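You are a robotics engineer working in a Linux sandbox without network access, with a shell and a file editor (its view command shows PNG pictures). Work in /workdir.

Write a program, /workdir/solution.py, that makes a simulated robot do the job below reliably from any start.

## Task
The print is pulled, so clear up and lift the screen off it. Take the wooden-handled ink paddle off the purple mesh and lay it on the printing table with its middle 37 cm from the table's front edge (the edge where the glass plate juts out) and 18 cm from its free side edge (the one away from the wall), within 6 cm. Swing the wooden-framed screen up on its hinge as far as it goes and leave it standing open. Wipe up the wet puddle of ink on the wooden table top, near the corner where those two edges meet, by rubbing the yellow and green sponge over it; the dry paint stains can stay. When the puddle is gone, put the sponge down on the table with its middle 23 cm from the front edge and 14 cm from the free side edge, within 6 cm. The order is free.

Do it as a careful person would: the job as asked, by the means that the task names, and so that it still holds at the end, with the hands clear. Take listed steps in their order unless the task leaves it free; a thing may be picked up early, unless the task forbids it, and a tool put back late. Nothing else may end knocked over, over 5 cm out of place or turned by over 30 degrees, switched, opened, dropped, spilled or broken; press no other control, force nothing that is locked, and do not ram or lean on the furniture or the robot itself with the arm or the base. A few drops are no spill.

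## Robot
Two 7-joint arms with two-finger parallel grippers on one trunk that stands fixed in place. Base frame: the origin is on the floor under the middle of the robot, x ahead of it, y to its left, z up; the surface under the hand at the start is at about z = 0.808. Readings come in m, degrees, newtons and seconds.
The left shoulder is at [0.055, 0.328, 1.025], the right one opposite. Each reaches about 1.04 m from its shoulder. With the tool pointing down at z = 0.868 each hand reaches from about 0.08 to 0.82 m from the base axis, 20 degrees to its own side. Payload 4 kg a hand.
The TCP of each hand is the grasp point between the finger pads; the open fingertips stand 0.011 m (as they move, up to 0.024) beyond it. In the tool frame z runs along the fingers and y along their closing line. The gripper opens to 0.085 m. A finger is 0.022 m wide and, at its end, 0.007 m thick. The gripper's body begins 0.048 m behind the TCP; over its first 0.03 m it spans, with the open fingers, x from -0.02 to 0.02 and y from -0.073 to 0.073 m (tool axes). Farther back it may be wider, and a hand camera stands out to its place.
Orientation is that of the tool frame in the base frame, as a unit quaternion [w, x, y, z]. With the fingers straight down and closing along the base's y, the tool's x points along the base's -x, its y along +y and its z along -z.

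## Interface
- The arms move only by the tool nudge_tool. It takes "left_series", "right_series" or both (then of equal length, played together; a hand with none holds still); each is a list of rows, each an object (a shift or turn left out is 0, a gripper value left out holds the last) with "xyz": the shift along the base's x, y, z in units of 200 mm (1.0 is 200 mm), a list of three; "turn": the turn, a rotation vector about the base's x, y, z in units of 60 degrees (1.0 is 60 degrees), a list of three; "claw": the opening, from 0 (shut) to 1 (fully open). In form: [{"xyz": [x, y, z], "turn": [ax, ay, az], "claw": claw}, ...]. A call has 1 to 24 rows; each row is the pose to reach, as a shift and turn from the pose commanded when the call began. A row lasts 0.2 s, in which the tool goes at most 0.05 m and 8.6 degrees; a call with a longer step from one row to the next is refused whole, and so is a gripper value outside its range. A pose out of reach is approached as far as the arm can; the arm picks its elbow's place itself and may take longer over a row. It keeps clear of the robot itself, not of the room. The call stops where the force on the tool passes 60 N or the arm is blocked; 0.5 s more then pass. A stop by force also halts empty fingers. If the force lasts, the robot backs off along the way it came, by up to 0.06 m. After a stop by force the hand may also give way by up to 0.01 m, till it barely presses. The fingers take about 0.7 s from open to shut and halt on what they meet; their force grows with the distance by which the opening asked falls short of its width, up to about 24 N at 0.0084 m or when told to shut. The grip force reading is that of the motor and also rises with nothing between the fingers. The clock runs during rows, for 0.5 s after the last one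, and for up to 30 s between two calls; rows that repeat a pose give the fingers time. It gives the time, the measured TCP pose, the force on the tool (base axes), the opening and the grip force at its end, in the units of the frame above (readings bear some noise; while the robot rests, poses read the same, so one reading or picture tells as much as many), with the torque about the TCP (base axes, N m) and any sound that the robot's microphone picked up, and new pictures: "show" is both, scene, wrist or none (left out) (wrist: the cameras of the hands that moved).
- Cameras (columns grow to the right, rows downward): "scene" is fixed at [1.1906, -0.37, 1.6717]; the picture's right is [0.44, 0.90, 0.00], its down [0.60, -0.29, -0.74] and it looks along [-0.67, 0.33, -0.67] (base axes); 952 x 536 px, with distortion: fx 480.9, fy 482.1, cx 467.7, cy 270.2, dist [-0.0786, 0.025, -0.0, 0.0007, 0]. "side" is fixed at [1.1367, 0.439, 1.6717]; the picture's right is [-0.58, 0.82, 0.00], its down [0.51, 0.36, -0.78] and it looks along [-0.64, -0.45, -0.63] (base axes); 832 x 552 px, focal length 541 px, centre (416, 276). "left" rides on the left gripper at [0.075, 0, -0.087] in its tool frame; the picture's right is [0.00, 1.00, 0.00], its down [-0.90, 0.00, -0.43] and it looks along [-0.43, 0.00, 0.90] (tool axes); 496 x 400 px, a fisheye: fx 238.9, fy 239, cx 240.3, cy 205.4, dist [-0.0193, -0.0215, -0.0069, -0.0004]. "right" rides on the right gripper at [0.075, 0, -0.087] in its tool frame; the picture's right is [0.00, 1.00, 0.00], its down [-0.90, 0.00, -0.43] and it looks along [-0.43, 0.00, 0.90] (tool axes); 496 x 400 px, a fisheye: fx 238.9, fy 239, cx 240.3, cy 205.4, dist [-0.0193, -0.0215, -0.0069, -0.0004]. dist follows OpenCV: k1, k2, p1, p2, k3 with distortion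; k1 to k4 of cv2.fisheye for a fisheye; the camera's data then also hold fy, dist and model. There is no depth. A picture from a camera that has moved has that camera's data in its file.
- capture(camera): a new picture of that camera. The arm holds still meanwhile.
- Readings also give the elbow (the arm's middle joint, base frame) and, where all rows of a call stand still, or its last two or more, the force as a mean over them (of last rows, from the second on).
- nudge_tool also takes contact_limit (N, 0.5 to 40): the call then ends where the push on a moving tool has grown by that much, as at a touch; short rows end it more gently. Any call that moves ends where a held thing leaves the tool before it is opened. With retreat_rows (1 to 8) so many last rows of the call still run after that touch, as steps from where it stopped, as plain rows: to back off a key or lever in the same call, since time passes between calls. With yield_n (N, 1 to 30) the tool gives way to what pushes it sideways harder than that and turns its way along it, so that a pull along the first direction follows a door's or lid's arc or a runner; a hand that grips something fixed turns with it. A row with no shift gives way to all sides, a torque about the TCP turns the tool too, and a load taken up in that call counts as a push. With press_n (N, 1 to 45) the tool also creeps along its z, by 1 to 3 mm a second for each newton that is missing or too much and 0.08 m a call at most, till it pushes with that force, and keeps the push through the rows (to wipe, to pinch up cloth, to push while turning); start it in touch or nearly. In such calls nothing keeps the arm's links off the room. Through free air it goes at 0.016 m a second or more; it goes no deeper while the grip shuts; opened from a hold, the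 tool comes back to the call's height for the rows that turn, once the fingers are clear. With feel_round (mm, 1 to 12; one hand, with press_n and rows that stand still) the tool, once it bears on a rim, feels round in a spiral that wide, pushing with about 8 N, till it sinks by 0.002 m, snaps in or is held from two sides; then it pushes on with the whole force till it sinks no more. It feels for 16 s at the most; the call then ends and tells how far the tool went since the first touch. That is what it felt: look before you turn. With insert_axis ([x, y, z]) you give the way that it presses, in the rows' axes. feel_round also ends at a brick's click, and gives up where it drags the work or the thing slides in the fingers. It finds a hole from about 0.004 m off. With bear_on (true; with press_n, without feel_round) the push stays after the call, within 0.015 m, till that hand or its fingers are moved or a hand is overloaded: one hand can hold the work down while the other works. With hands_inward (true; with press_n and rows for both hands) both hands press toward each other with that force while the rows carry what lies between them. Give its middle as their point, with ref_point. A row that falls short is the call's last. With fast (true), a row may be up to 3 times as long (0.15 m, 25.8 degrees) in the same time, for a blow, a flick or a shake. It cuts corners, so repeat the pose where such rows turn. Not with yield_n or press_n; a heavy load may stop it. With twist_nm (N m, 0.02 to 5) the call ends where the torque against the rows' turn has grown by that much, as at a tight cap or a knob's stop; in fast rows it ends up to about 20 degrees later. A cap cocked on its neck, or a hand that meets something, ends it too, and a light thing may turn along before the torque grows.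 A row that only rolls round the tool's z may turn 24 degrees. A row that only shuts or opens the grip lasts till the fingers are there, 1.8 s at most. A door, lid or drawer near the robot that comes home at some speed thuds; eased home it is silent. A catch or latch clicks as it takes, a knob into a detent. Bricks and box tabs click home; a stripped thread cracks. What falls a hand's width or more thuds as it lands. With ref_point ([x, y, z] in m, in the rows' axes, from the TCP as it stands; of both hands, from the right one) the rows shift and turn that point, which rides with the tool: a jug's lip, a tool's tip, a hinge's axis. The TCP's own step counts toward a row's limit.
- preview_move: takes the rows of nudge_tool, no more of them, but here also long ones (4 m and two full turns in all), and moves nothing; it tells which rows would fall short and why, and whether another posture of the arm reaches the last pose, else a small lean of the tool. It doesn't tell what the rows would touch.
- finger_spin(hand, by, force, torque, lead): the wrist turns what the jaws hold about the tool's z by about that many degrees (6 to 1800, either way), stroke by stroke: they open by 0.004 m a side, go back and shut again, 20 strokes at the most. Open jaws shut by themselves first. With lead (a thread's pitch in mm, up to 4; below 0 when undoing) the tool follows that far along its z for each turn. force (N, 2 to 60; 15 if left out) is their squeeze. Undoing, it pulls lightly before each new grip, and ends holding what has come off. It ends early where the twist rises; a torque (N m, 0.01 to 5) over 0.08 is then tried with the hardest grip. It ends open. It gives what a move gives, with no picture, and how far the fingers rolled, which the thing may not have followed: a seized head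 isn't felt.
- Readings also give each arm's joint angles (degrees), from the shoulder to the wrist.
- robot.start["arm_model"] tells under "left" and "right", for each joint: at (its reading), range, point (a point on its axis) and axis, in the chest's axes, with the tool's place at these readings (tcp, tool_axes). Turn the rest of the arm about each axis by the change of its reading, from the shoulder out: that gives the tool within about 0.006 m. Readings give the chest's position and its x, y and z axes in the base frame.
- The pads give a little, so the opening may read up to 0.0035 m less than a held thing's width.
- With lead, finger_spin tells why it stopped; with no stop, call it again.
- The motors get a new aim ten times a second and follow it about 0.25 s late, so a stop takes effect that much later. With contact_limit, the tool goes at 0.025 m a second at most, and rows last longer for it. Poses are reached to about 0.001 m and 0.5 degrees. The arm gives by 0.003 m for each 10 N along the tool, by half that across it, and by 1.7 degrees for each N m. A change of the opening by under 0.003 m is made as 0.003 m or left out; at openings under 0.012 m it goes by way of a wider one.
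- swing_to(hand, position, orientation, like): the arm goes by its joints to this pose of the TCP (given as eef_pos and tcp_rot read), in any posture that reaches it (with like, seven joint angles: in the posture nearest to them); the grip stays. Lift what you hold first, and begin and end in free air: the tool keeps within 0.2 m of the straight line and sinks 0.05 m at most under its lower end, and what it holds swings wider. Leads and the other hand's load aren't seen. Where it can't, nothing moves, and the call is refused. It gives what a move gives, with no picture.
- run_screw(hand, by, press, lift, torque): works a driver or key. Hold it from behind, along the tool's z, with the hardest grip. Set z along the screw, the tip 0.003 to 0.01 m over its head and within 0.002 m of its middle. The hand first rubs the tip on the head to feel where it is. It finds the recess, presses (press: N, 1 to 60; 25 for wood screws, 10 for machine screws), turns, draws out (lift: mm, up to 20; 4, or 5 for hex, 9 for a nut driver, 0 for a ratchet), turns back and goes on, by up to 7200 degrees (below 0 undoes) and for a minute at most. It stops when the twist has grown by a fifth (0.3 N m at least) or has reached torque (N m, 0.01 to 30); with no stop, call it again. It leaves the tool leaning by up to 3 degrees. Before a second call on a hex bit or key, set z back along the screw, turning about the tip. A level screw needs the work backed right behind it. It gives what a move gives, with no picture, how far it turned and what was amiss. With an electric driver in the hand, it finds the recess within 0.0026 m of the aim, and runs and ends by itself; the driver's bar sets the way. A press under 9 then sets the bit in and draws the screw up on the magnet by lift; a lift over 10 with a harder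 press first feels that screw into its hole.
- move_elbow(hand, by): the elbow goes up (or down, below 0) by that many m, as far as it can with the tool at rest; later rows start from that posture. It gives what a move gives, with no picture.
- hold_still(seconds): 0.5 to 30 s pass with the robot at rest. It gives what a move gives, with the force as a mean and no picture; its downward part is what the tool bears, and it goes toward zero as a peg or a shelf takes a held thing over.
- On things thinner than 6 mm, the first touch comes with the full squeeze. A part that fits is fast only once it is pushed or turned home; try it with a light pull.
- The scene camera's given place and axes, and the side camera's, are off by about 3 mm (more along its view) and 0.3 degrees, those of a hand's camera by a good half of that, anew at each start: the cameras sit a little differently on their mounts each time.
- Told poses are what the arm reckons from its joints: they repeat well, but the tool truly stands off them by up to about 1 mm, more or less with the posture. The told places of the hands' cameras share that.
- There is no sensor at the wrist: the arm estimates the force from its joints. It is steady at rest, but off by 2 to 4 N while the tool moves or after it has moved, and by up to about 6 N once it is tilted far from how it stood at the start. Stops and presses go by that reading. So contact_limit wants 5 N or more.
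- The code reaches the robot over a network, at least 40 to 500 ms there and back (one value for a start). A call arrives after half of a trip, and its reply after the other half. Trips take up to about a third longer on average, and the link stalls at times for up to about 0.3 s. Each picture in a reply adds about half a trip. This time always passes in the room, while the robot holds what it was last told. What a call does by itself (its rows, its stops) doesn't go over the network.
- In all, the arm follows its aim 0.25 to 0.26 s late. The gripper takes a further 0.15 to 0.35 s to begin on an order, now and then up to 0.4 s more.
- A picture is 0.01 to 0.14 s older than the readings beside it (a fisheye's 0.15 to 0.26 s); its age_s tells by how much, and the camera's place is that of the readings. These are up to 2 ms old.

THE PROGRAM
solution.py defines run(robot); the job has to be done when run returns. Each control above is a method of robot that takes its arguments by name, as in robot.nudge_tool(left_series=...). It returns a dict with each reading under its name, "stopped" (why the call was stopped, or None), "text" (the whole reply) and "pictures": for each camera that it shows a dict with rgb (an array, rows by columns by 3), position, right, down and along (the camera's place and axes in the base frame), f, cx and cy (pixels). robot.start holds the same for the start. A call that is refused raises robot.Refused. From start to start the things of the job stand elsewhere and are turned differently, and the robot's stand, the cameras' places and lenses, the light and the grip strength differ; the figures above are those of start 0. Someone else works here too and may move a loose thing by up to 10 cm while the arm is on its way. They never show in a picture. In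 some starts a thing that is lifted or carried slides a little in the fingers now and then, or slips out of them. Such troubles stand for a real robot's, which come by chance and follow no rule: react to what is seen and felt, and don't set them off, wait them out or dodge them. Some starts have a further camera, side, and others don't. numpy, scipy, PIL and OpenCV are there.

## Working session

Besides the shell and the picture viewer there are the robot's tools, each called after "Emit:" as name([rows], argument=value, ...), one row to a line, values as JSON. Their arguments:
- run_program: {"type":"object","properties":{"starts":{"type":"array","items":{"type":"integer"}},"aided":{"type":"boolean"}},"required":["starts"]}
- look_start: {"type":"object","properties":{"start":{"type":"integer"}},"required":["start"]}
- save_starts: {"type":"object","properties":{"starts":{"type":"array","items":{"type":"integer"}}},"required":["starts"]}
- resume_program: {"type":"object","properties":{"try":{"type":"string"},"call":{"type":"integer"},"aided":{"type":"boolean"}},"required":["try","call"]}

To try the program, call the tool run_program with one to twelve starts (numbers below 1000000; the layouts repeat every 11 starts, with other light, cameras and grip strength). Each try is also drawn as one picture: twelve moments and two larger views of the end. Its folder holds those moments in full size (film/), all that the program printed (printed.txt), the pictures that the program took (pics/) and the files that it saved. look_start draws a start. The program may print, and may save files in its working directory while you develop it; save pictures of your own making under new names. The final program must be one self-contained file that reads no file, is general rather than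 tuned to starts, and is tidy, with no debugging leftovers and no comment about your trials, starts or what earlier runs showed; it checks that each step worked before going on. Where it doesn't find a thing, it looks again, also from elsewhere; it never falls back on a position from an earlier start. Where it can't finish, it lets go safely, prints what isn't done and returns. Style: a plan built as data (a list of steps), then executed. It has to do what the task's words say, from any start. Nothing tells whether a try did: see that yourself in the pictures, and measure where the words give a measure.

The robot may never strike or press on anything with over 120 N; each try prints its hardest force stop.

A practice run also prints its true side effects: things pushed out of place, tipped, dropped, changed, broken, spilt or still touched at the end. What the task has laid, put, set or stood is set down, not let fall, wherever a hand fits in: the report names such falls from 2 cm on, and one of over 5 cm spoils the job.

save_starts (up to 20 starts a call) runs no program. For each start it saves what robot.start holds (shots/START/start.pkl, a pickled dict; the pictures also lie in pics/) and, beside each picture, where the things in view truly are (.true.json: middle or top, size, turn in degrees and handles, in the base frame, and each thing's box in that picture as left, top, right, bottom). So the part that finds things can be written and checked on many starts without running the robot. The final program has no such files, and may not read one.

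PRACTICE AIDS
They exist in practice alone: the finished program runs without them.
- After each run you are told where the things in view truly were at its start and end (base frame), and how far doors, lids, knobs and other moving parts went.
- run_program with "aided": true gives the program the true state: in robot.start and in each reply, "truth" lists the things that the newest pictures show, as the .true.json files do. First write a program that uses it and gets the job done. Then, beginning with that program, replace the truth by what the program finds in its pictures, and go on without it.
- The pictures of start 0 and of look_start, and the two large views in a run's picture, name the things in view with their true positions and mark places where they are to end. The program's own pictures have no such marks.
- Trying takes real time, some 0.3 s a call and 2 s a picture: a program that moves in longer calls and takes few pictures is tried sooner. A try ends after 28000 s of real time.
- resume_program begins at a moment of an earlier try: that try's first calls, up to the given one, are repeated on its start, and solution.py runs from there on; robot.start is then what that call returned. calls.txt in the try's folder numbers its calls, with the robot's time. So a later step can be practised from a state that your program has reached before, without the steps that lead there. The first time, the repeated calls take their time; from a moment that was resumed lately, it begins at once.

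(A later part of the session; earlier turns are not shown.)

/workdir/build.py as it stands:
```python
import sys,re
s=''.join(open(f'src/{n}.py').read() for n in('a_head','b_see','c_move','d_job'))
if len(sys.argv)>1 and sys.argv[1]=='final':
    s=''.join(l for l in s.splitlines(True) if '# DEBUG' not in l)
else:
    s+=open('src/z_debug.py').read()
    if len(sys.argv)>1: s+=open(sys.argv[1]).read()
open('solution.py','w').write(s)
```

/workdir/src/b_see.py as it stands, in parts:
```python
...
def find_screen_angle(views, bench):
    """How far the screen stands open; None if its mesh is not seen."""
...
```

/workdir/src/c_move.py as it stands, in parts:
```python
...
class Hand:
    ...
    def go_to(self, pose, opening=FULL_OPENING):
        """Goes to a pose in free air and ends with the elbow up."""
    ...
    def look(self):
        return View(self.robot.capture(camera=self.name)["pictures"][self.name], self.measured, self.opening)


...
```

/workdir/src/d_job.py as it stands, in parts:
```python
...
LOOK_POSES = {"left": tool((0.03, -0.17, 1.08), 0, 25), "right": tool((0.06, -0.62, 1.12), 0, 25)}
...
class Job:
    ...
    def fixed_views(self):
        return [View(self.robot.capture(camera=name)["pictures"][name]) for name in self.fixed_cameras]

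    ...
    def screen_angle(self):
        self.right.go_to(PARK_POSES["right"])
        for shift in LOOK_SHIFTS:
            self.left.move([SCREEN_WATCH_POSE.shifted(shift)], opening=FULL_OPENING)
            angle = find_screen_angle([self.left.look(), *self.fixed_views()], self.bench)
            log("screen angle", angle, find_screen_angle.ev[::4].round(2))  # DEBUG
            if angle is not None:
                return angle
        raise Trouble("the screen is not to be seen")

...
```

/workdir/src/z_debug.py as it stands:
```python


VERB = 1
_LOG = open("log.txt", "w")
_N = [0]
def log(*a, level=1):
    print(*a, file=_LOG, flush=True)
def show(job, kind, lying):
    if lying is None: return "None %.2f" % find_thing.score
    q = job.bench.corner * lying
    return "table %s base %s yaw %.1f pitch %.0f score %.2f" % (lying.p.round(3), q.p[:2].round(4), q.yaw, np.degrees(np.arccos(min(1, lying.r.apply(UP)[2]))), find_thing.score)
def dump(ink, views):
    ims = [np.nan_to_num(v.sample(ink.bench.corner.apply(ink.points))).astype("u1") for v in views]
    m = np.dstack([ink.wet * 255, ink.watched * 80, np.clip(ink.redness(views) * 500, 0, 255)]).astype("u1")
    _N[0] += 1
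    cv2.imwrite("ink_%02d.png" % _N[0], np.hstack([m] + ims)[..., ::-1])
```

```bash
cd /workdir && ls runs/010_start0 && cut -c1-190 runs/010_start0/log.txt
```

```text
calls.txt
film
film.png
ink_01.png
ink_02.png
ink_03.png
ink_04.png
log.txt
pics
printed.txt
solution.py
== find the table and the screen 0 0.0
left swing [ 29   6   8 100  10  52 -26] None
right swing [ 18   6   6  92   5  58 -14] None
bench [0.428 0.32  0.   ] 0.0 [ 0.618  -0.6185  0.832 ]
== find the puddle 0 7.5
puddle 97.28 (array([ 0.107, -0.203]), array([0.053, 0.062]))
== wipe up the puddle with the sponge 0 7.5
locate sponge table [ 0.271 -0.113  0.8  ] base [0.6986 0.2072] yaw 56.2 pitch 0 score 0.95
right move [-0.151 -0.761  1.12 ] F [-0.1  0.6 -0.6] w 0.0853 0.0 [  2 -12  23 102   4  88  20] None 
transfer left grip [0.   0.   0.03] yaw 56 tilt 0 0.085 -> [ 0.23 -0.14  0.8 ] 20
left move [ 0.27  -0.113  0.93 ] F [-1.1  1.2  2. ] w 0.0853 0.0 [ 16  53  15  44 -12  83 -61] None 
close sponge table [ 0.271 -0.109  0.8  ] base [0.6988 0.2107] yaw 56.6 pitch 0 score 0.99
transfer left grip [0.   0.   0.03] yaw 57 tilt 0 0.085 -> [ 0.23 -0.14  0.8 ] 20
left move [ 0.271 -0.11   0.93 ] F [-1.1  0.7  1.5] w 0.0853 0.0 [ 16  54  15  43 -12  85 -62] None 
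left move [ 0.271 -0.109  0.83 ] F [-0.6 -0.5  1. ] w 0.0853 0.0 [ 16  58  15  54 -13  70 -60] None 
left grip 0.04 0.0428 6.8 F [-0.4 -0.4  4.8]
left move [ 0.164 -0.202  0.843] F [0.7 0.6 1.1] w 0.042 5.3 [ 23  46   3  76  -2  58 -20] None 
left move [ 0.164 -0.203  0.833] F [0.4 1.2 6.2] w 0.0428 7.5 [ 23  47   3  76  -2  58 -20] None 
left move [ 0.07  -0.149  0.832] F [2.6 0.8 3.8] w 0.0428 7.4 [ 22  36   2 100  -2  45 -19] None 
left move [ 0.101 -0.277  0.832] F [-4.3  0.5  7.2] w 0.0428 7.1 [ 33  45   3  81  -2  55 -30] None 
left move [ 0.146 -0.16   0.833] F [ 1.7 -2.4  5.7] w 0.0428 7.4 [ 19  43   2  84  -2  53 -16] None 
left move [ 0.075 -0.231  0.832] F [-1.1  3.1  5.1] w 0.0428 7.5 [ 30  40   2  92  -2  49 -27] None 
left move [ 0.098 -0.182  0.833] F [1.6 1.9 6.2] w 0.0428 6.8 [ 24  39   2  92  -2  48 -21] None 
left move [ 0.107 -0.206  0.832] F [-1.6 -2.7  5.6] w 0.0428 7.2 [ 25  41   2  88  -2  50 -22] None 
left move [ 0.27  -0.085  0.845] F [-0.2  0.3  0.3] w 0.042 5.5 [ 7 56 -4 53  3 71 15] None 
right move [ 0.111 -0.48   1.   ] F [ 0.4  1.3 -0.7] w 0.0853 0.1 [  5  31  16  92 -54  78 122] None 
ink left 1.56 (array([ 0.107, -0.237]), array([0.011, 0.004]))
left move [ 0.126 -0.237  0.842] F [-0.3 -0.8  0.6] w 0.042 6.0 [ 28  44   2  80  -2  56 -25] None 
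left move [ 0.128 -0.238  0.833] F [-1.3  0.1  5.7] w 0.0428 7.2 [ 28  45   2  80  -2  55 -25] None 
left move [ 0.111 -0.224  0.833] F [ 2.4 -1.6  5.9] w 0.0428 7.1 [ 27  42   2  86  -2  52 -24] None 
left move [ 0.107 -0.237  0.832] F [-2.9 -0.3  6.5] w 0.0428 7.0 [ 28  43   2  85  -2  53 -26] None 
left move [ 0.27  -0.085  0.845] F [-0.9 -0.5 -0.4] w 0.042 5.3 [ 7 56 -4 53  4 71 15] None 
right move [ 0.109 -0.48   1.   ] F [ 1.6  0.9 -0.2] w 0.0853 0.1 [  5  31  16  92 -54  77 122] None 
ink left 0.0 False
== put the sponge in its place 0 100.5
left move [ 0.231 -0.14   0.843] F [-0.5 -0.1  1.4] w 0.042 6.1 [ 17  52   6  63  -5  65 -31] None 
left move [ 0.23  -0.14   0.834] F [0.3 0.2 6.6] w 0.0428 7.0 [ 17  52   6  64  -5  64 -31] None 
left grip 0.085 0.0853 0.1 F [-0.6  0.7  1.2]
left move [ 0.23  -0.14   0.932] F [-0.5  0.   1.2] w 0.0853 0.2 [ 17  47   6  56  -5  77 -32] None 
left move [ 0.029 -0.17   1.08 ] F [-0.2  1.1  1.9] w 0.0853 0.1 [ 36   3   3 103  17  54 -41] None 
right move [ 0.06 -0.62  1.12] F [ 0.1  1.2 -0.2] w 0.0853 0.1 [ 24  -2  18 101   4  57  -8] None 
locate sponge table [ 0.227 -0.141  0.8  ] base [0.6552 0.1785] yaw 19.9 pitch 0 score 0.90
locate ink paddle table [ 0.298 -0.551  0.81 ] base [ 0.726 -0.231] yaw -90.0 pitch 0 score 0.66
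== lay the paddle in its place 0 115.7
locate ink paddle table [ 0.298 -0.551  0.81 ] base [ 0.726 -0.231] yaw -90.0 pitch 0 score 0.66
left move [-0.08 -0.04  1.1 ] F [0.7 0.4 0.4] w 0.0853 0.1 [ 29 -14  12 110   7  70 -19] None 
transfer right grip [-0.01   0.     0.027] yaw 90 tilt 0 0.05 -> [ 0.17 -0.54  0.81] 148
right move [ 0.297 -0.541  0.937] F [-0.5 -1.1  0.5] w 0.05 0.0 [10 59  5 30 -4 91 82] None 
close ink paddle table [ 0.301 -0.553  0.81 ] base [ 0.729 -0.233] yaw -90.0 pitch 0 score 0.73
transfer right grip [-0.01   0.     0.027] yaw 90 tilt 0 0.05 -> [ 0.17 -0.54  0.81] 148
right move [ 0.302 -0.543  0.937] F [0.4 0.5 0.6] w 0.0504 0.1 [10 59  5 29 -4 91 82] None 
right move [ 0.301 -0.544  0.836] F [-0.3  0.  -0.1] w 0.05 0.0 [10 62  4 41 -4 77 82] None 
right grip 0.0 0.02 24.0 F [-0.3  0.1 -0.1]
right move [ 0.189 -0.545  0.848] F [ 0.9 -0.1 -1. ] w 0.02 24.1 [ 26  47  28  77 -23  62 -16] None 
right move [ 0.179 -0.545  0.85 ] F [ 0.9 -0.3 -0.4] w 0.02 23.6 [ 27  46  30  79 -25  61 -24] None 
right move [ 0.178 -0.545  0.837] F [0.6 0.1 0.8] w 0.02 24.0 [ 28  47  31  80 -26  59 -23] None 
right grip 0.05 0.05 0.1 F [0.5 0.1 1. ]
right move [ 0.178 -0.545  0.936] F [ 0.1 -0.5  0.4] w 0.05 0.1 [ 28  40  33  73 -22  72 -27] None 
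left move [ 0.031 -0.171  1.08 ] F [-0.6  0.7  1.5] w 0.0853 0.1 [ 34   3   0 103  17  55 -41] None 
right move [ 0.059 -0.62   1.12 ] F [0.5 0.6 0.3] w 0.0853 0.1 [ 39  -3  32 101   6  57  -8] None 
right swing [-10  -1 -15  99   2  57  -6] None
locate ink paddle table [ 0.169 -0.535  0.81 ] base [ 0.5972 -0.2145] yaw 148.1 pitch 0 score 0.56
== lay the paddle in its place 1 158.2
locate ink paddle table [ 0.169 -0.535  0.81 ] base [ 0.5972 -0.2145] yaw 148.1 pitch 0 score 0.56
right move [-0.151 -0.76   1.119] F [ 1.2  0.6 -0.1] w 0.0853 0.1 [-21 -10   5 102   1  88  26] None 
transfer left grip [ 0.016 -0.     0.029] yaw -32 tilt 15 0.05 -> [ 0.37 -0.18  0.8 ] -158
left move [ 0.133 -0.512  0.935] F [-0.5  0.6 -0.2] w 0.0504 0.1 [ 45  53  -8  45  12  68 -21] None 
close ink paddle table [ 0.167 -0.538  0.81 ] base [ 0.5952 -0.2181] yaw 148.1 pitch 0 score 0.49
transfer left grip [ 0.016 -0.     0.029] yaw -32 tilt 15 0.05 -> [ 0.37 -0.18  0.8 ] -158
left move [ 0.131 -0.516  0.936] F [-0.1  1.3  1.1] w 0.0504 0.1 [ 45  53  -9  45  12  68 -20] None 
left move [ 0.153 -0.529  0.839] F [-0.6  1.6  0.3] w 0.0504 0.1 [ 45  62  -7  44  12  60 -21] None 
left grip 0.0 0.02 23.8 F [-0.6  1.5  0.8]
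left move [ 0.297 -0.283  0.846] F [ 0.2 -0.2  0. ] w 0.0 19.0 [ 28  59   2  49   8  60 -37] stopped in row 22 (left hand): the held thing left the tool; the commanded pose is now the measur
left grip 0.05 0.0504 0.1 F [ 0.2  0.2 -0.5]
left move [ 0.286 -0.284  0.945] F [-0.4  1.3  0.5] w 0.0504 0.1 [ 28  53   2  43   7  72 -35] None 
left move [ 0.03 -0.17  1.08] F [0.4 0.4 0.3] w 0.0853 0.1 [ 35   3   1 103  16  55 -41] None 
right move [ 0.06  -0.619  1.12 ] F [-0.1  0.7 -0.5] w 0.0853 0.1 [ -9  -1 -14  99   2  57  -6] None 
locate ink paddle table [ 0.302 -0.303  0.8  ] base [0.73   0.0169] yaw -178.1 pitch 0 score 0.43
== lay the paddle in its place 2 198.4
locate ink paddle table [ 0.302 -0.303  0.8  ] base [0.73   0.0169] yaw -178.1 pitch 0 score 0.43
right move [-0.15 -0.76  1.12] F [ 0.4  1.  -0.5] w 0.0848 0.0 [-20 -10   6 102   1  88  25] None 
transfer left grip [0.016 0.    0.029] yaw 2 tilt 15 0.05 -> [ 0.37 -0.18  0.8 ] -158
left move [ 0.26  -0.304  0.924] F [-1.1  0.1  0.8] w 0.05 0.1 [ 30  51   1  52   8  65 -34] None 
close ink paddle table [ 0.302 -0.305  0.8  ] base [0.73   0.0146] yaw -177.0 pitch 0 score 0.56
transfer left grip [0.016 0.    0.029] yaw 3 tilt 15 0.05 -> [ 0.37 -0.18  0.8 ] -158
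left move [ 0.259 -0.308  0.926] F [-1.5  0.6 -0.2] w 0.05 0.1 [ 31  51   1  51   8  66 -36] None 
left move [ 0.286 -0.306  0.829] F [0.2 0.3 1.5] w 0.05 0.0 [ 30  60   1  51   8  57 -36] None 
left grip 0.0 0.02 23.9 F [0.  0.4 1.4]
left move [ 0.323 -0.244  0.84 ] F [-0.8 -0.1  0.2] w 0.0 19.4 [ 25  61   4  46   6  61 -39] stopped in row 7 (left hand): the held thing left the tool; the commanded pose is now the measure
left grip 0.05 0.0504 0.0 F [-0.7  0.4  0.4]
left move [ 0.313 -0.245  0.939] F [0.9 1.3 1. ] w 0.0504 0.0 [ 25  56   4  39   6  73 -37] None 
left move [ 0.03 -0.17  1.08] F [-0.9  0.2  0.3] w 0.0853 0.1 [ 35   2   1 103  17  54 -41] None 
right move [ 0.061 -0.62   1.12 ] F [ 0.6 -0.7 -1.4] w 0.0853 0.1 [ -8  -1 -13  99   2  57  -6] None 
locate ink paddle table [ 0.314 -0.279  0.8  ] base [0.7424 0.0415] yaw -174.0 pitch 0 score 0.34
== lay the paddle in its place 3 232.5
locate ink paddle table [ 0.314 -0.279  0.8  ] base [0.7424 0.0415] yaw -174.0 pitch 0 score 0.34
right move [-0.151 -0.761  1.12 ] F [1.1 0.5 0.8] w 0.0853 0.0 [-19 -10   7 102   1  88  26] None 
transfer left grip [0.016 0.    0.029] yaw 6 tilt 15 0.05 -> [ 0.37 -0.18  0.8 ] -158
left move [ 0.272 -0.284  0.925] F [ 1.2 -0.3 -0.2] w 0.0504 0.1 [ 29  52   2  50   7  66 -36] None 
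close ink paddle table [ 0.32  -0.278  0.8  ] base [0.7484 0.0421] yaw -173.2 pitch 0 score 0.57
transfer left grip [0.016 0.    0.029] yaw 7 tilt 15 0.05 -> [ 0.37 -0.18  0.8 ] -158
left move [ 0.278 -0.283  0.926] F [ 1.5 -0.1  0.3] w 0.0504 0.1 [ 29  52   2  48   7  68 -36] None 
left move [ 0.305 -0.28   0.829] F [-0.2 -0.2  2. ] w 0.0504 0.1 [ 28  61   2  49   7  58 -36] None 
left grip 0.0 0.02 24.2 F [-0.3 -0.1  1.5]
left move [ 0.355 -0.186  0.84 ] F [0.5 0.5 1.7] w 0.02 23.6 [ 21  64   6  38   5  66 -42] None 
left move [ 0.354 -0.186  0.83 ] F [-0.3  0.2  2.5] w 0.02 23.7 [ 21  65   6  39   5  65 -43] None 
left grip 0.05 0.05 0.1 F [-0.3  0.1  2.6]
left move [ 0.345 -0.19   0.929] F [-0.9  1.2  0.6] w 0.05 0.0 [ 21  60   6  32   5  77 -41] None 
left move [ 0.029 -0.17   1.08 ] F [0.4 1.3 0.6] w 0.0848 0.1 [ 35   3   1 103  16  55 -41] None 
right move [ 0.06  -0.621  1.12 ] F [ 0.2  1.2 -0.9] w 0.0853 0.0 [ -7  -1 -12 100   3  57  -7] None 
locate ink paddle table [ 0.367 -0.182  0.8  ] base [0.7955 0.1382] yaw -157.1 pitch 0 score 0.44
== swing the screen open 0 268.5
locate ink paddle table [ 0.367 -0.182  0.8  ] base [0.7955 0.1382] yaw -157.1 pitch 0 score 0.44
right move [-0.149 -0.76   1.12 ] F [ 0.6 -0.7  0.3] w 0.0853 0.1 [-18 -10   7 101   1  88  25] None 
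left grip 0 0.0 18.4 F [0.  1.4 0.8]
left swing [ -9  44  -5 134  86 -86  -1] None
right move [-0.006 -0.668  0.93 ] F [-0.8 -0.3  0.7] w 0.08 0.0 [ -7  16  -5 112   2  53 -89] None 
right move [-0.007 -0.669  0.84 ] F [ 0.5  0.3 -0.1] w 0.08 0.2 [ -6  25  -4 119   3  35 -90] None 
right grip 0 0.0428 23.3 F [-1.8  1.3  2.4]
right move [ 0.016 -0.669  1.001] F [-1.7 -0.4 -3.7] w 0.0428 23.7 [ -4  24  -2  86   1  85 -88] None 
left move [-0.017 -0.288  0.939] F [-3.7  1.4  2.4] w 0.0 18.3 [ -6  59  -5 133  82 -87  12] None 
left move [-0.001 -0.366  0.939] F [-4.   2.9  0.9] w 0.0 18.1 [  4  59 -11 128  69 -84  10] None 
left move [ 0.002 -0.366  0.958] F [-4.2  2.1 -5.3] w 0.0 18.2 [  4  55 -12 128  69 -82   6] None 
right grip 0.08 0.08 0.1 F [ 0.3  0.2 -1.2]
right move [-0.15 -0.76  1.12] F [0.4 0.5 1. ] w 0.0796 0.0 [-21 -10   5 102   1  88  26] None 
left move [ 0.178 -0.378  1.273] F [-4.5  1.9 -0.7] w 0.0 18.3 [ 11  20 -20 111  23 -50 -11] None 
left move [ 0.215 -0.38   1.304] F [-3.6  2.7 -0.7] w 0.0 18.2 [ 14  21 -18 104  17 -45  -8] None 
left move [ 0.203 -0.378  1.295] F [-2.7  1.3 -0.4] w 0.0 18.8 [ 13  20 -19 106  19 -46  -9] None 
left move [ 0.342 -0.385  1.383] F [-5.6  3.4 -1.4] w 0.0 17.8 [ 25  30  -8  76  -4 -31   8] stopped in row 16 (left hand): the force on the tool changed by as much as was asked; the command
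push 67.75 stopped in row 16 (left hand): the force on the tool changed by as much as was asked; the commanded pose now lies on the row's line, as far along as the tool got
left move [ 0.327 -0.384  1.375] F [-3.4  1.8  1.1] w 0.0 18.5 [ 23  29 -10  79  -2 -33   7] None 
left move [ 0.341 -0.384  1.384] F [-3.5  1.6 -0.4] w 0.0 18.5 [ 24  30  -8  76  -4 -31   9] stopped in row 2 (left hand): the force on the tool changed by as much as was asked; the commande
push 67.75 stopped in row 2 (left hand): the force on the tool changed by as much as was asked; the commanded pose now lies on the row's line, as far along as the tool got
left move [ 0.256 -0.338  1.358] F [-3.4  2.2  0.9] w 0.0 18.5 [ 22  19  -9  98  -3 -42   6] None 
right grip 0.085 0.0853 0.0 F [-0.1 -0.1  0.5]
left move [ 0.15  -0.271  1.199] F [-2.2  1.7  0.9] w 0.0853 0.0 [  4  13 -12 126  33 -53 -18] None 
screen angle 69.0 [0.06 0.06 0.06 0.06 0.06 0.06 0.06 0.07 0.08 0.08 0.09 0.13 0.22 0.29
 0.35 0.41 0.57 0.86 0.77 0.57 0.48 0.44 0.43]
left move [ 0.03  -0.17   1.081] F [0.2 0.6 1.1] w 0.0853 0.1 [ 36   2   3 103  17  54 -41] None 
ink check 0.0
locate sponge table [ 0.227 -0.139  0.8  ] base [0.6552 0.1806] yaw 19.9 pitch 0 score 0.99
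locate ink paddle table [ 0.375 -0.175  0.8  ] base [0.8034 0.1451] yaw -159.0 pitch 0 score 0.41
left move [ 0.15  -0.269  1.199] F [-3.1  3.1 -0.2] w 0.0853 0.0 [ 19  12   6 126  36 -55 -24] None 
screen angle 69.0 [0.06 0.06 0.06 0.06 0.06 0.06 0.06 0.07 0.08 0.08 0.09 0.13 0.22 0.29
 0.35 0.41 0.57 0.86 0.77 0.57 0.48 0.44 0.43]
left move [-0.08 -0.04  1.1 ] F [ 0.2  1.3 -0.2] w 0.0853 0.0 [ -64  -25  -46  108  157  -76 -158] None 
left swing [ 11 -13  -1 110   3  69 -13] None
```

View /workdir/runs/010_start0/film.png

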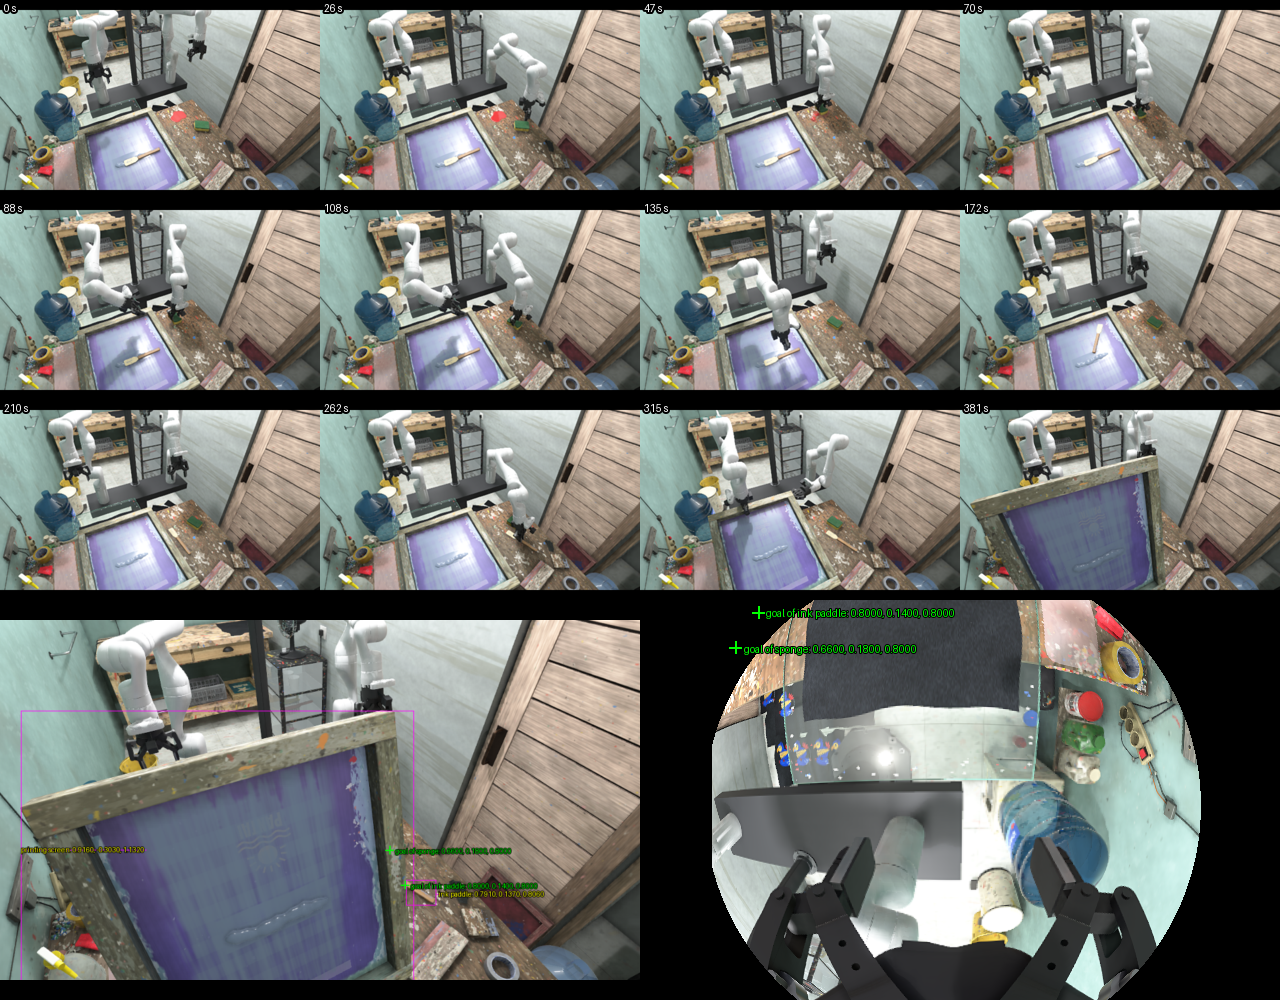

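```bash
cd /workdir && python - <<'E'
from PIL import Image
import glob
fs=sorted(glob.glob('runs/010_start0/ink_*.png')); ims=[Image.open(f) for f in fs]
W=Image.new('RGB',(max(i.size[0] for i in ims),sum(i.size[1] for i in ims))); y=0
for i in ims: W.paste(i,(0,y)); y+=i.size[1]
W.resize((W.size[0]*2,W.size[1]*2),Image.LANCZOS).save('o.png')
s=open('src/d_job.py').read()
s=s.replace("""            angle = find_screen_angle([self.left.look(), *self.fixed_views()], self.bench)
""","""            angle = find_screen_angle([self.left.look(), *self.fixed_views()], self.bench)
            self.left.go_to(LOOK_POSES["left"])
""").replace("find_screen_angle.ev[::4].round(2))","find_screen_angle.ev[::8].round(2))")
open('src/d_job.py','w').write(s)
E
python build.py
```

```text
(no output)
```

View /workdir/o.png

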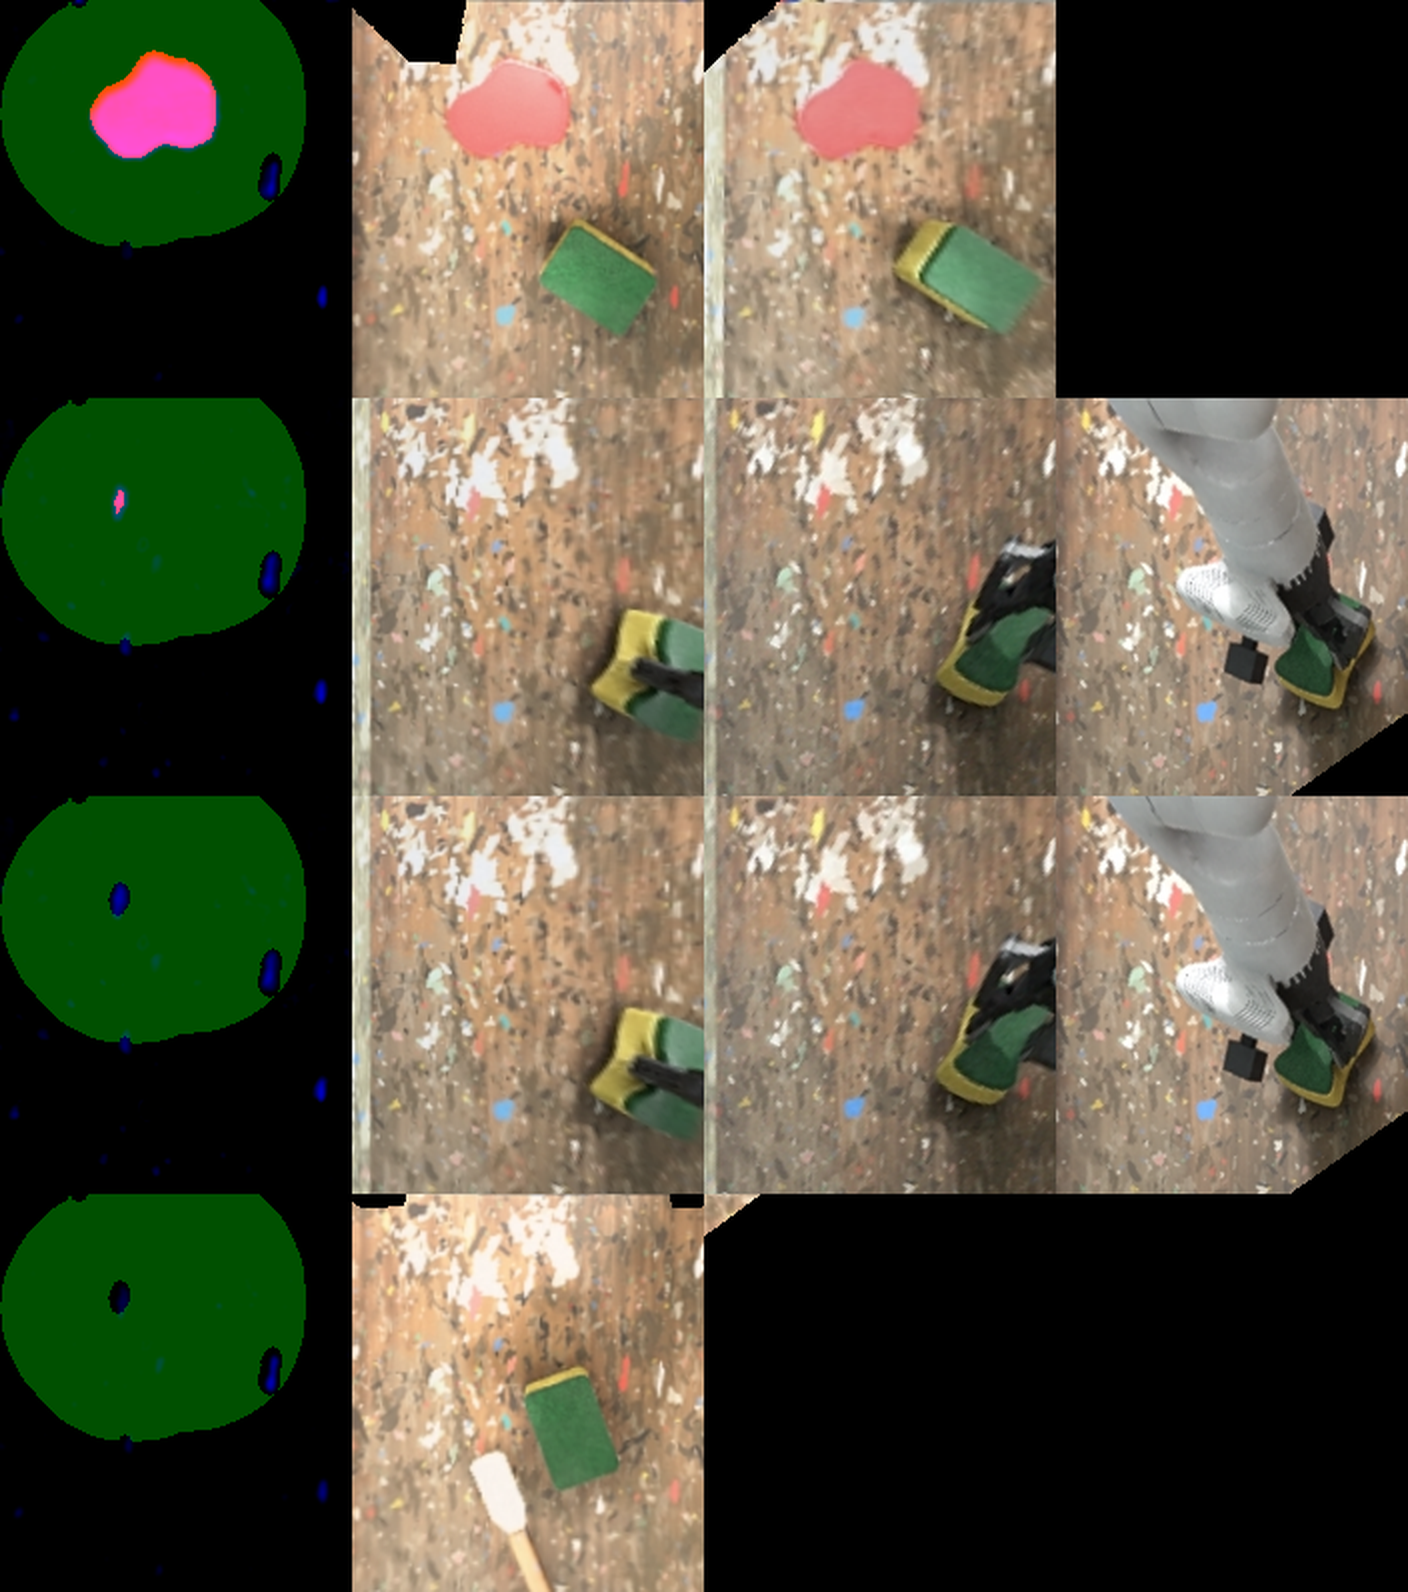

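Emit:
run_program(starts=[1,2,3,4,5,6,7,8,9,10])

```text
start 1: the program ran to its end; ended at 620 s after 303 calls; force stops 0; side effects: none; picture: runs/011_start1/film.png
truly, at the start (base frame, m): ink paddle middle [0.756, -0.22, 0.816], turned 27.0 degrees; left side of the printing table top [0.71, 0.19, 0.8], turned -90.0 degrees; printing screen middle [0.769, -0.253, 0.825], turned to -0.0 degrees (shut 0.0, open 68.0); sponge middle [0.877, 0.121, 0.816]; black shirt panel middle [0.654, -0.306, 0.805], its own corners [[0.39, -0.106, 0.805], [0.386, -0.504, 0.805], [0.919, -0.478, 0.805], [0.919, -0.141, 0.805]], 100% lying open
truly, at the end (base frame, m): ink paddle middle [0.85, 0.192, 0.806], turned 22.0 degrees; left side of the printing table top [0.71, 0.19, 0.8], turned -90.0 degrees; printing screen middle [0.966, -0.253, 1.132], turned to 68.0 degrees (shut 0.0, open 68.0); sponge middle [0.709, 0.23, 0.816]
truly, parts that move: printing screen turns from 0 (shut) to 68 (open) degrees: -0 at the start, -0 to 68 on the way, 68 at the end
lay the paddle in its place: the ink paddle is no longer where it was
lay the paddle in its place: the ink paddle is no longer where it was
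lay the paddle in its place: the ink paddle is out of reach
lay the paddle in its place: the ink paddle is out of reach
lay the paddle in its place: the ink paddle is out of reach
lay the paddle in its place: the ink paddle is out of reach
lay the paddle in its place: the ink paddle is out of reach
The job is done.

start 2: the program ran to its end; ended at 309 s after 113 calls; force stops 0; side effects: none; picture: runs/011_start2/film.png
truly, at the start (base frame, m): ink paddle middle [0.625, -0.234, 0.816], turned -172.0 degrees; left side of the printing table top [0.71, 0.19, 0.8], turned -90.0 degrees; printing screen middle [0.769, -0.253, 0.825], turned to -0.0 degrees (shut 0.0, open 68.0); sponge middle [0.727, 0.207, 0.816]; black shirt panel middle [0.654, -0.306, 0.805], its own corners [[0.39, -0.106, 0.805], [0.386, -0.504, 0.805], [0.919, -0.478, 0.805], [0.919, -0.141, 0.805]], 100% lying open
truly, at the end (base frame, m): ink paddle middle [0.849, 0.188, 0.806], turned -158.0 degrees; left side of the printing table top [0.71, 0.19, 0.8], turned -90.0 degrees; printing screen middle [0.966, -0.253, 1.132], turned to 68.0 degrees (shut 0.0, open 68.0); sponge middle [0.71, 0.228, 0.816]
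truly, parts that move: printing screen turns from 0 (shut) to 68 (open) degrees: -0 at the start, -0 to 68 on the way, 68 at the end
solution.py:819: RuntimeWarning: invalid value encountered in arccos
  log("transfer", hand.name, "grip", (lying.inverse() * grasp.pose).p.round(3), "yaw %.0f tilt %.0f" % (grasp.pose.yaw, np.degrees(np.arccos(-grasp.pose.r.apply(UP)[2]))), grasp.opening, "->", target.p.round(3), "%.0f" % target.yaw)  # DEBUG
lay the paddle in its place: left hand: stopped in row 5 (left hand): the held thing left the tool; the commanded pose is now the measured one
The job is done.

start 3: the program ran to its end; ended at 290 s after 126 calls; force stops 0; side effects: none; picture: runs/011_start3/film.png
truly, at the start (base frame, m): ink paddle middle [0.807, -0.195, 0.816], turned -121.0 degrees; left side of the printing table top [0.76, 0.19, 0.8], turned -90.0 degrees; printing screen middle [0.819, -0.253, 0.825], turned to -0.0 degrees (shut 0.0, open 68.0); sponge middle [0.759, 0.14, 0.816]
truly, at the end (base frame, m): ink paddle middle [0.897, 0.184, 0.806], turned -157.0 degrees; left side of the printing table top [0.76, 0.19, 0.8], turned -90.0 degrees; printing screen middle [1.016, -0.253, 1.132], turned to 68.0 degrees (shut 0.0, open 68.0); sponge middle [0.761, 0.227, 0.816]
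truly, parts that move: printing screen turns from 0 (shut) to 68 (open) degrees: -0 at the start, -0 to 68 on the way, 68 at the end
The job is done.

start 4: the program ran to its end; ended at 231 s after 96 calls; force stops 0; side effects: none; picture: runs/011_start4/film.png
truly, at the start (base frame, m): ink paddle middle [0.79, -0.136, 0.816], turned 134.0 degrees; left side of the printing table top [0.71, 0.19, 0.8], turned -90.0 degrees; printing screen middle [0.769, -0.253, 0.825], turned to -0.0 degrees (shut 0.0, open 68.0); sponge middle [0.7, 0.066, 0.816]; black shirt panel middle [0.654, -0.306, 0.805], its own corners [[0.39, -0.106, 0.805], [0.386, -0.504, 0.805], [0.919, -0.478, 0.805], [0.919, -0.141, 0.805]], 100% lying open
truly, at the end (base frame, m): ink paddle middle [0.854, 0.191, 0.806], turned -158.0 degrees; left side of the printing table top [0.71, 0.19, 0.8], turned -90.0 degrees; printing screen middle [0.966, -0.253, 1.132], turned to 68.0 degrees (shut 0.0, open 68.0); sponge middle [0.71, 0.23, 0.816]; black shirt panel middle [0.654, -0.306, 0.805], its own corners [[0.39, -0.106, 0.805], [0.386, -0.504, 0.805], [0.919, -0.478, 0.805], [0.919, -0.141, 0.805]], 100% lying open
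truly, parts that move: printing screen turns from 0 (shut) to 68 (open) degrees: -0 at the start, -0 to 68 on the way, 68 at the end
The job is done.

start 5: the program ran to its end; ended at 238 s after 96 calls; force stops 0; side effects: none; picture: runs/011_start5/film.png
truly, at the start (base frame, m): ink paddle middle [0.777, -0.14, 0.816], turned 5.0 degrees; left side of the printing table top [0.71, 0.24, 0.8], turned -90.0 degrees; printing screen middle [0.769, -0.203, 0.825], turned to -0.0 degrees (shut 0.0, open 68.0); sponge middle [0.849, 0.184, 0.816]; black shirt panel middle [0.654, -0.256, 0.805], its own corners [[0.39, -0.056, 0.805], [0.386, -0.454, 0.805], [0.919, -0.428, 0.805], [0.919, -0.091, 0.805]], 100% lying open
truly, at the end (base frame, m): ink paddle middle [0.85, 0.238, 0.806], turned 22.0 degrees; left side of the printing table top [0.71, 0.24, 0.8], turned -90.0 degrees; printing screen middle [0.966, -0.203, 1.132], turned to 68.0 degrees (shut 0.0, open 68.0); sponge middle [0.709, 0.279, 0.816]
truly, parts that move: printing screen turns from 0 (shut) to 68 (open) degrees: -0 at the start, -0 to 68 on the way, 68 at the end
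The job is done.

start 6: the program ran to its end; ended at 260 s after 96 calls; force stops 0; side effects: none; picture: runs/011_start6/film.png
truly, at the start (base frame, m): ink paddle middle [0.709, -0.167, 0.816], turned 143.0 degrees; left side of the printing table top [0.76, 0.24, 0.8], turned -90.0 degrees; printing screen middle [0.819, -0.203, 0.825], turned to -0.0 degrees (shut 0.0, open 68.0); sponge middle [0.846, 0.309, 0.816]
truly, at the end (base frame, m): ink paddle middle [0.902, 0.239, 0.806], turned -158.0 degrees; left side of the printing table top [0.76, 0.24, 0.8], turned -90.0 degrees; printing screen middle [1.016, -0.203, 1.132], turned to 68.0 degrees (shut 0.0, open 68.0); sponge middle [0.763, 0.28, 0.816]; black shirt panel middle [0.704, -0.256, 0.805], its own corners [[0.44, -0.056, 0.805], [0.436, -0.454, 0.805], [0.969, -0.428, 0.805], [0.969, -0.091, 0.805]], 100% lying open
truly, parts that move: printing screen turns from 0 (shut) to 68 (open) degrees: -0 at the start, -0 to 68 on the way, 68 at the end
The job is done.

start 7: the program ran to its end; ended at 1150 s after 970 calls; force stops 0; side effects: sponge tipped; sponge was laid on the spill, not wiped over it; picture: runs/011_start7/film.png
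truly, at the start (base frame, m): ink paddle middle [0.736, -0.251, 0.816], turned -109.0 degrees; left side of the printing table top [0.71, 0.19, 0.8], turned -90.0 degrees; printing screen middle [0.769, -0.253, 0.825], turned to -0.0 degrees (shut 0.0, open 68.0); sponge middle [0.807, 0.103, 0.816]; black shirt panel middle [0.654, -0.306, 0.805], its own corners [[0.39, -0.106, 0.805], [0.386, -0.504, 0.805], [0.919, -0.478, 0.805], [0.919, -0.141, 0.805]], 100% lying open
truly, at the end (base frame, m): ink paddle middle [0.849, 0.193, 0.806], turned -158.0 degrees; left side of the printing table top [0.71, 0.19, 0.8], turned -90.0 degrees; printing screen middle [0.966, -0.253, 1.132], turned to 68.0 degrees (shut 0.0, open 68.0); sponge middle [0.711, 0.177, 0.833]; black shirt panel middle [0.654, -0.306, 0.805], its own corners [[0.39, -0.106, 0.805], [0.386, -0.504, 0.805], [0.919, -0.478, 0.805], [0.919, -0.141, 0.805]], 100% lying open
truly, parts that move: printing screen turns from 0 (shut) to 68 (open) degrees: -0 at the start, -0 to 68 on the way, 68 at the end
wipe up the puddle with the sponge: the sponge is not to be seen
wipe up the puddle with the sponge: the sponge is not to be seen
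wipe up the puddle with the sponge: the sponge is not to be seen
wipe up the puddle with the sponge: the sponge is not to be seen
wipe up the puddle with the sponge: the sponge is not to be seen
wipe up the puddle with the sponge: the sponge is not to be seen
put the sponge in its place: the sponge is not to be seen
put the sponge in its place: the sponge is not to be seen
put the sponge in its place: the sponge is not to be seen
put the sponge in its place: the sponge is not to be seen
put the sponge in its place: the sponge is not to be seen
put the sponge in its place: the sponge is not to be seen
wipe up the puddle with the sponge: the sponge is not to be seen
wipe up the puddle with the sponge: the sponge is not to be seen
wipe up the puddle with the sponge: the sponge is not to be seen
wipe up the puddle with the sponge: the sponge is not to be seen
wipe up the puddle with the sponge: the sponge is not to be seen
wipe up the puddle with the sponge: the sponge is not to be seen
put the sponge in its place: the sponge is not to be seen
put the sponge in its place: the sponge is not to be seen
put the sponge in its place: the sponge is not to be seen
put the sponge in its place: the sponge is not to be seen
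put the sponge in its place: the sponge is not to be seen
put the sponge in its place: the sponge is not to be seen
wipe up the puddle with the sponge: the sponge is not to be seen
wipe up the puddle with the sponge: the sponge is not to be seen
wipe up the puddle with the sponge: the sponge is not to be seen
wipe up the puddle with the sponge: the sponge is not to be seen
wipe up the puddle with the sponge: the sponge is not to be seen
wipe up the puddle with the sponge: the sponge is not to be seen
put the sponge in its place: the sponge is not to be seen
put the sponge in its place: the sponge is not to be seen
put the sponge in its place: the sponge is not to be seen
put the sponge in its place: the sponge is not to be seen
put the sponge in its place: the sponge is not to be seen
put the sponge in its place: the sponge is not to be seen
Not done: wipe up the puddle with the sponge; put the sponge in its place; lay the paddle in its place

start 8: the program ran to its end; ended at 313 s after 124 calls; force stops 0; side effects: none; picture: runs/011_start8/film.png
truly, at the start (base frame, m): ink paddle middle [0.579, -0.181, 0.816], turned 111.0 degrees; left side of the printing table top [0.66, 0.19, 0.8], turned -90.0 degrees; printing screen middle [0.719, -0.253, 0.825], turned to -0.0 degrees (shut 0.0, open 68.0); sponge middle [0.687, 0.058, 0.816]; black shirt panel middle [0.604, -0.306, 0.805], its own corners [[0.34, -0.106, 0.805], [0.336, -0.504, 0.805], [0.869, -0.478, 0.805], [0.869, -0.141, 0.805]], 100% lying open
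truly, at the end (base frame, m): ink paddle middle [0.8, 0.186, 0.806], turned -157.0 degrees; left side of the printing table top [0.66, 0.19, 0.8], turned -90.0 degrees; printing screen middle [0.916, -0.253, 1.132], turned to 68.0 degrees (shut 0.0, open 68.0); sponge middle [0.661, 0.228, 0.816]; black shirt panel middle [0.604, -0.306, 0.805], its own corners [[0.34, -0.106, 0.805], [0.336, -0.504, 0.805], [0.869, -0.478, 0.805], [0.869, -0.141, 0.805]], 100% lying open
truly, parts that move: printing screen turns from 0 (shut) to 68 (open) degrees: -0 at the start, -0 to 68 on the way, 68 at the end
lay the paddle in its place: left hand: stopped in row 7 (left hand): the held thing left the tool; the commanded pose is now the measured one
The job is done.

start 9: the program ran to its end; ended at 907 s after 788 calls; force stops 0; side effects: sponge tipped; sponge was laid on the spill, not wiped over it; picture: runs/011_start9/film.png
truly, at the start (base frame, m): ink paddle middle [0.868, -0.17, 0.816], turned -147.0 degrees; left side of the printing table top [0.76, 0.24, 0.8], turned -90.0 degrees; printing screen middle [0.819, -0.203, 0.825], turned to -0.0 degrees (shut 0.0, open 68.0); sponge middle [0.871, 0.338, 0.816]
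truly, at the end (base frame, m): ink paddle middle [0.901, 0.239, 0.806], turned -158.0 degrees; left side of the printing table top [0.76, 0.24, 0.8], turned -90.0 degrees; printing screen middle [1.016, -0.203, 1.132], turned to 68.0 degrees (shut 0.0, open 68.0); sponge middle [0.834, 0.324, 0.833]; black shirt panel middle [0.704, -0.256, 0.805], its own corners [[0.44, -0.056, 0.805], [0.436, -0.454, 0.805], [0.969, -0.428, 0.805], [0.969, -0.091, 0.805]], 100% lying open
truly, parts that move: printing screen turns from 0 (shut) to 68 (open) degrees: -0 at the start, -0 to 68 on the way, 68 at the end; sprayer trigger turns from 0 (shut) to 20 (open) degrees: -0 at the start, -0 to -0 on the way, -0 at the end
wipe up the puddle with the sponge: the sponge is no longer where it was
wipe up the puddle with the sponge: the sponge is no longer where it was
wipe up the puddle with the sponge: the sponge is no longer where it was
wipe up the puddle with the sponge: the sponge is no longer where it was
wipe up the puddle with the sponge: the sponge is no longer where it was
wipe up the puddle with the sponge: the sponge is no longer where it was
put the sponge in its place: the sponge is no longer where it was
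put the sponge in its place: the sponge is no longer where it was
put the sponge in its place: the sponge is no longer where it was
put the sponge in its place: the sponge is no longer where it was
put the sponge in its place: the sponge is no longer where it was
lay the paddle in its place: left hand: stopped in row 21 (left hand): the held thing left the tool; the commanded pose is now the measured one
wipe up the puddle with the sponge: the sponge is not to be seen
wipe up the puddle with the sponge: the sponge is not to be seen
wipe up the puddle with the sponge: the sponge is not to be seen
wipe up the puddle with the sponge: the sponge is not to be seen
wipe up the puddle with the sponge: the sponge is not to be seen
wipe up the puddle with the sponge: the sponge is not to be seen
put the sponge in its place: the sponge is not to be seen
put the sponge in its place: the sponge is not to be seen
put the sponge in its place: the sponge is not to be seen
put the sponge in its place: the sponge is not to be seen
put the sponge in its place: the sponge is not to be seen
put the sponge in its place: the sponge is not to be seen
wipe up the puddle with the sponge: the sponge is not to be seen
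wipe up the puddle with the sponge: the sponge is not to be seen
wipe up the puddle with the sponge: the sponge is not to be seen
wipe up the puddle with the sponge: the sponge is not to be seen
wipe up the puddle with the sponge: the sponge is not to be seen
wipe up the puddle with the sponge: the sponge is not to be seen
put the sponge in its place: the sponge is not to be seen
put the sponge in its place: the sponge is not to be seen
put the sponge in its place: the sponge is not to be seen
put the sponge in its place: the sponge is not to be seen
put the sponge in its place: the sponge is not to be seen
put the sponge in its place: the sponge is not to be seen
Not done: wipe up the puddle with the sponge; put the sponge in its place

start 10: the program ran to its end; ended at 1270 s after 698 calls; force stops 0; side effects: sponge tipped; screen was not taken as far as it goes; sponge was laid on the spill, not wiped over it; picture: runs/011_start10/film.png
truly, at the start (base frame, m): ink paddle middle [0.682, -0.149, 0.816], turned 63.0 degrees; left side of the printing table top [0.76, 0.19, 0.8], turned -90.0 degrees; printing screen middle [0.819, -0.253, 0.825], turned to -0.0 degrees (shut 0.0, open 68.0); sponge middle [0.948, 0.19, 0.816]
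truly, at the end (base frame, m): ink paddle middle [0.7, -0.172, 0.816], turned -32.0 degrees; left side of the printing table top [0.76, 0.19, 0.8], turned -90.0 degrees; printing screen middle [0.819, -0.253, 0.825], turned to -0.0 degrees (shut 0.0, open 68.0); sponge middle [0.904, 0.2, 0.833]
truly, parts that move: printing screen turns from 0 (shut) to 68 (open) degrees: -0 at the start, -0 to -0 on the way, -0 at the end
tion.py:819: RuntimeWarning: invalid value encountered in arccos
  log("transfer", hand.name, "grip", (lying.inverse() * grasp.pose).p.round(3), "yaw %.0f tilt %.0f" % (grasp.pose.yaw, np.degrees(np.arccos(-grasp.pose.r.apply(UP)[2]))), grasp.opening, "->", target.p.round(3), "%.0f" % target.yaw)  # DEBUG
swing the screen open: the paddle still lies on the screen
swing the screen open: the paddle still lies on the screen
swing the screen open: the paddle still lies on the screen
wipe up the puddle with the sponge: the sponge is no longer where it was
wipe up the puddle with the sponge: the sponge is no longer where it was
wipe up the puddle with the sponge: the sponge is no longer where it was
wipe up the puddle with the sponge: the sponge is no longer where it was
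wipe up the puddle with the sponge: the sponge is no longer where it was
wipe up the puddle with the sponge: the sponge is no longer where it was
put the sponge in its place: the sponge is no longer where it was
put the sponge in its place: the sponge is no longer where it was
put the sponge in its place: the sponge is no longer where it was
put the sponge in its place: the sponge is no longer where it was
put the sponge in its place: the sponge is no longer where it was
swing the screen open: the paddle still lies on the screen
swing the screen open: the paddle still lies on the screen
swing the screen open: the paddle still lies on the screen
wipe up the puddle with the sponge: the sponge is no longer where it was
wipe up the puddle with the sponge: the sponge is no longer where it was
wipe up the puddle with the sponge: the sponge is no longer where it was
wipe up the puddle with the sponge: the sponge is no longer where it was
wipe up the puddle with the sponge: the sponge is no longer where it was
wipe up the puddle with the sponge: the sponge is no longer where it was
put the sponge in its place: the sponge is no longer where it was
put the sponge in its place: the sponge is no longer where it was
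put the sponge in its place: the sponge is no longer where it was
put the sponge in its place: the sponge is no longer where it was
put the sponge in its place: the sponge is no longer where it was
swing the screen open: the paddle still lies on the screen
swing the screen open: the paddle still lies on the screen
swing the screen open: the paddle still lies on the screen
Not done: wipe up the puddle with the sponge; put the sponge in its place; lay the paddle in its place; swing the screen open
```

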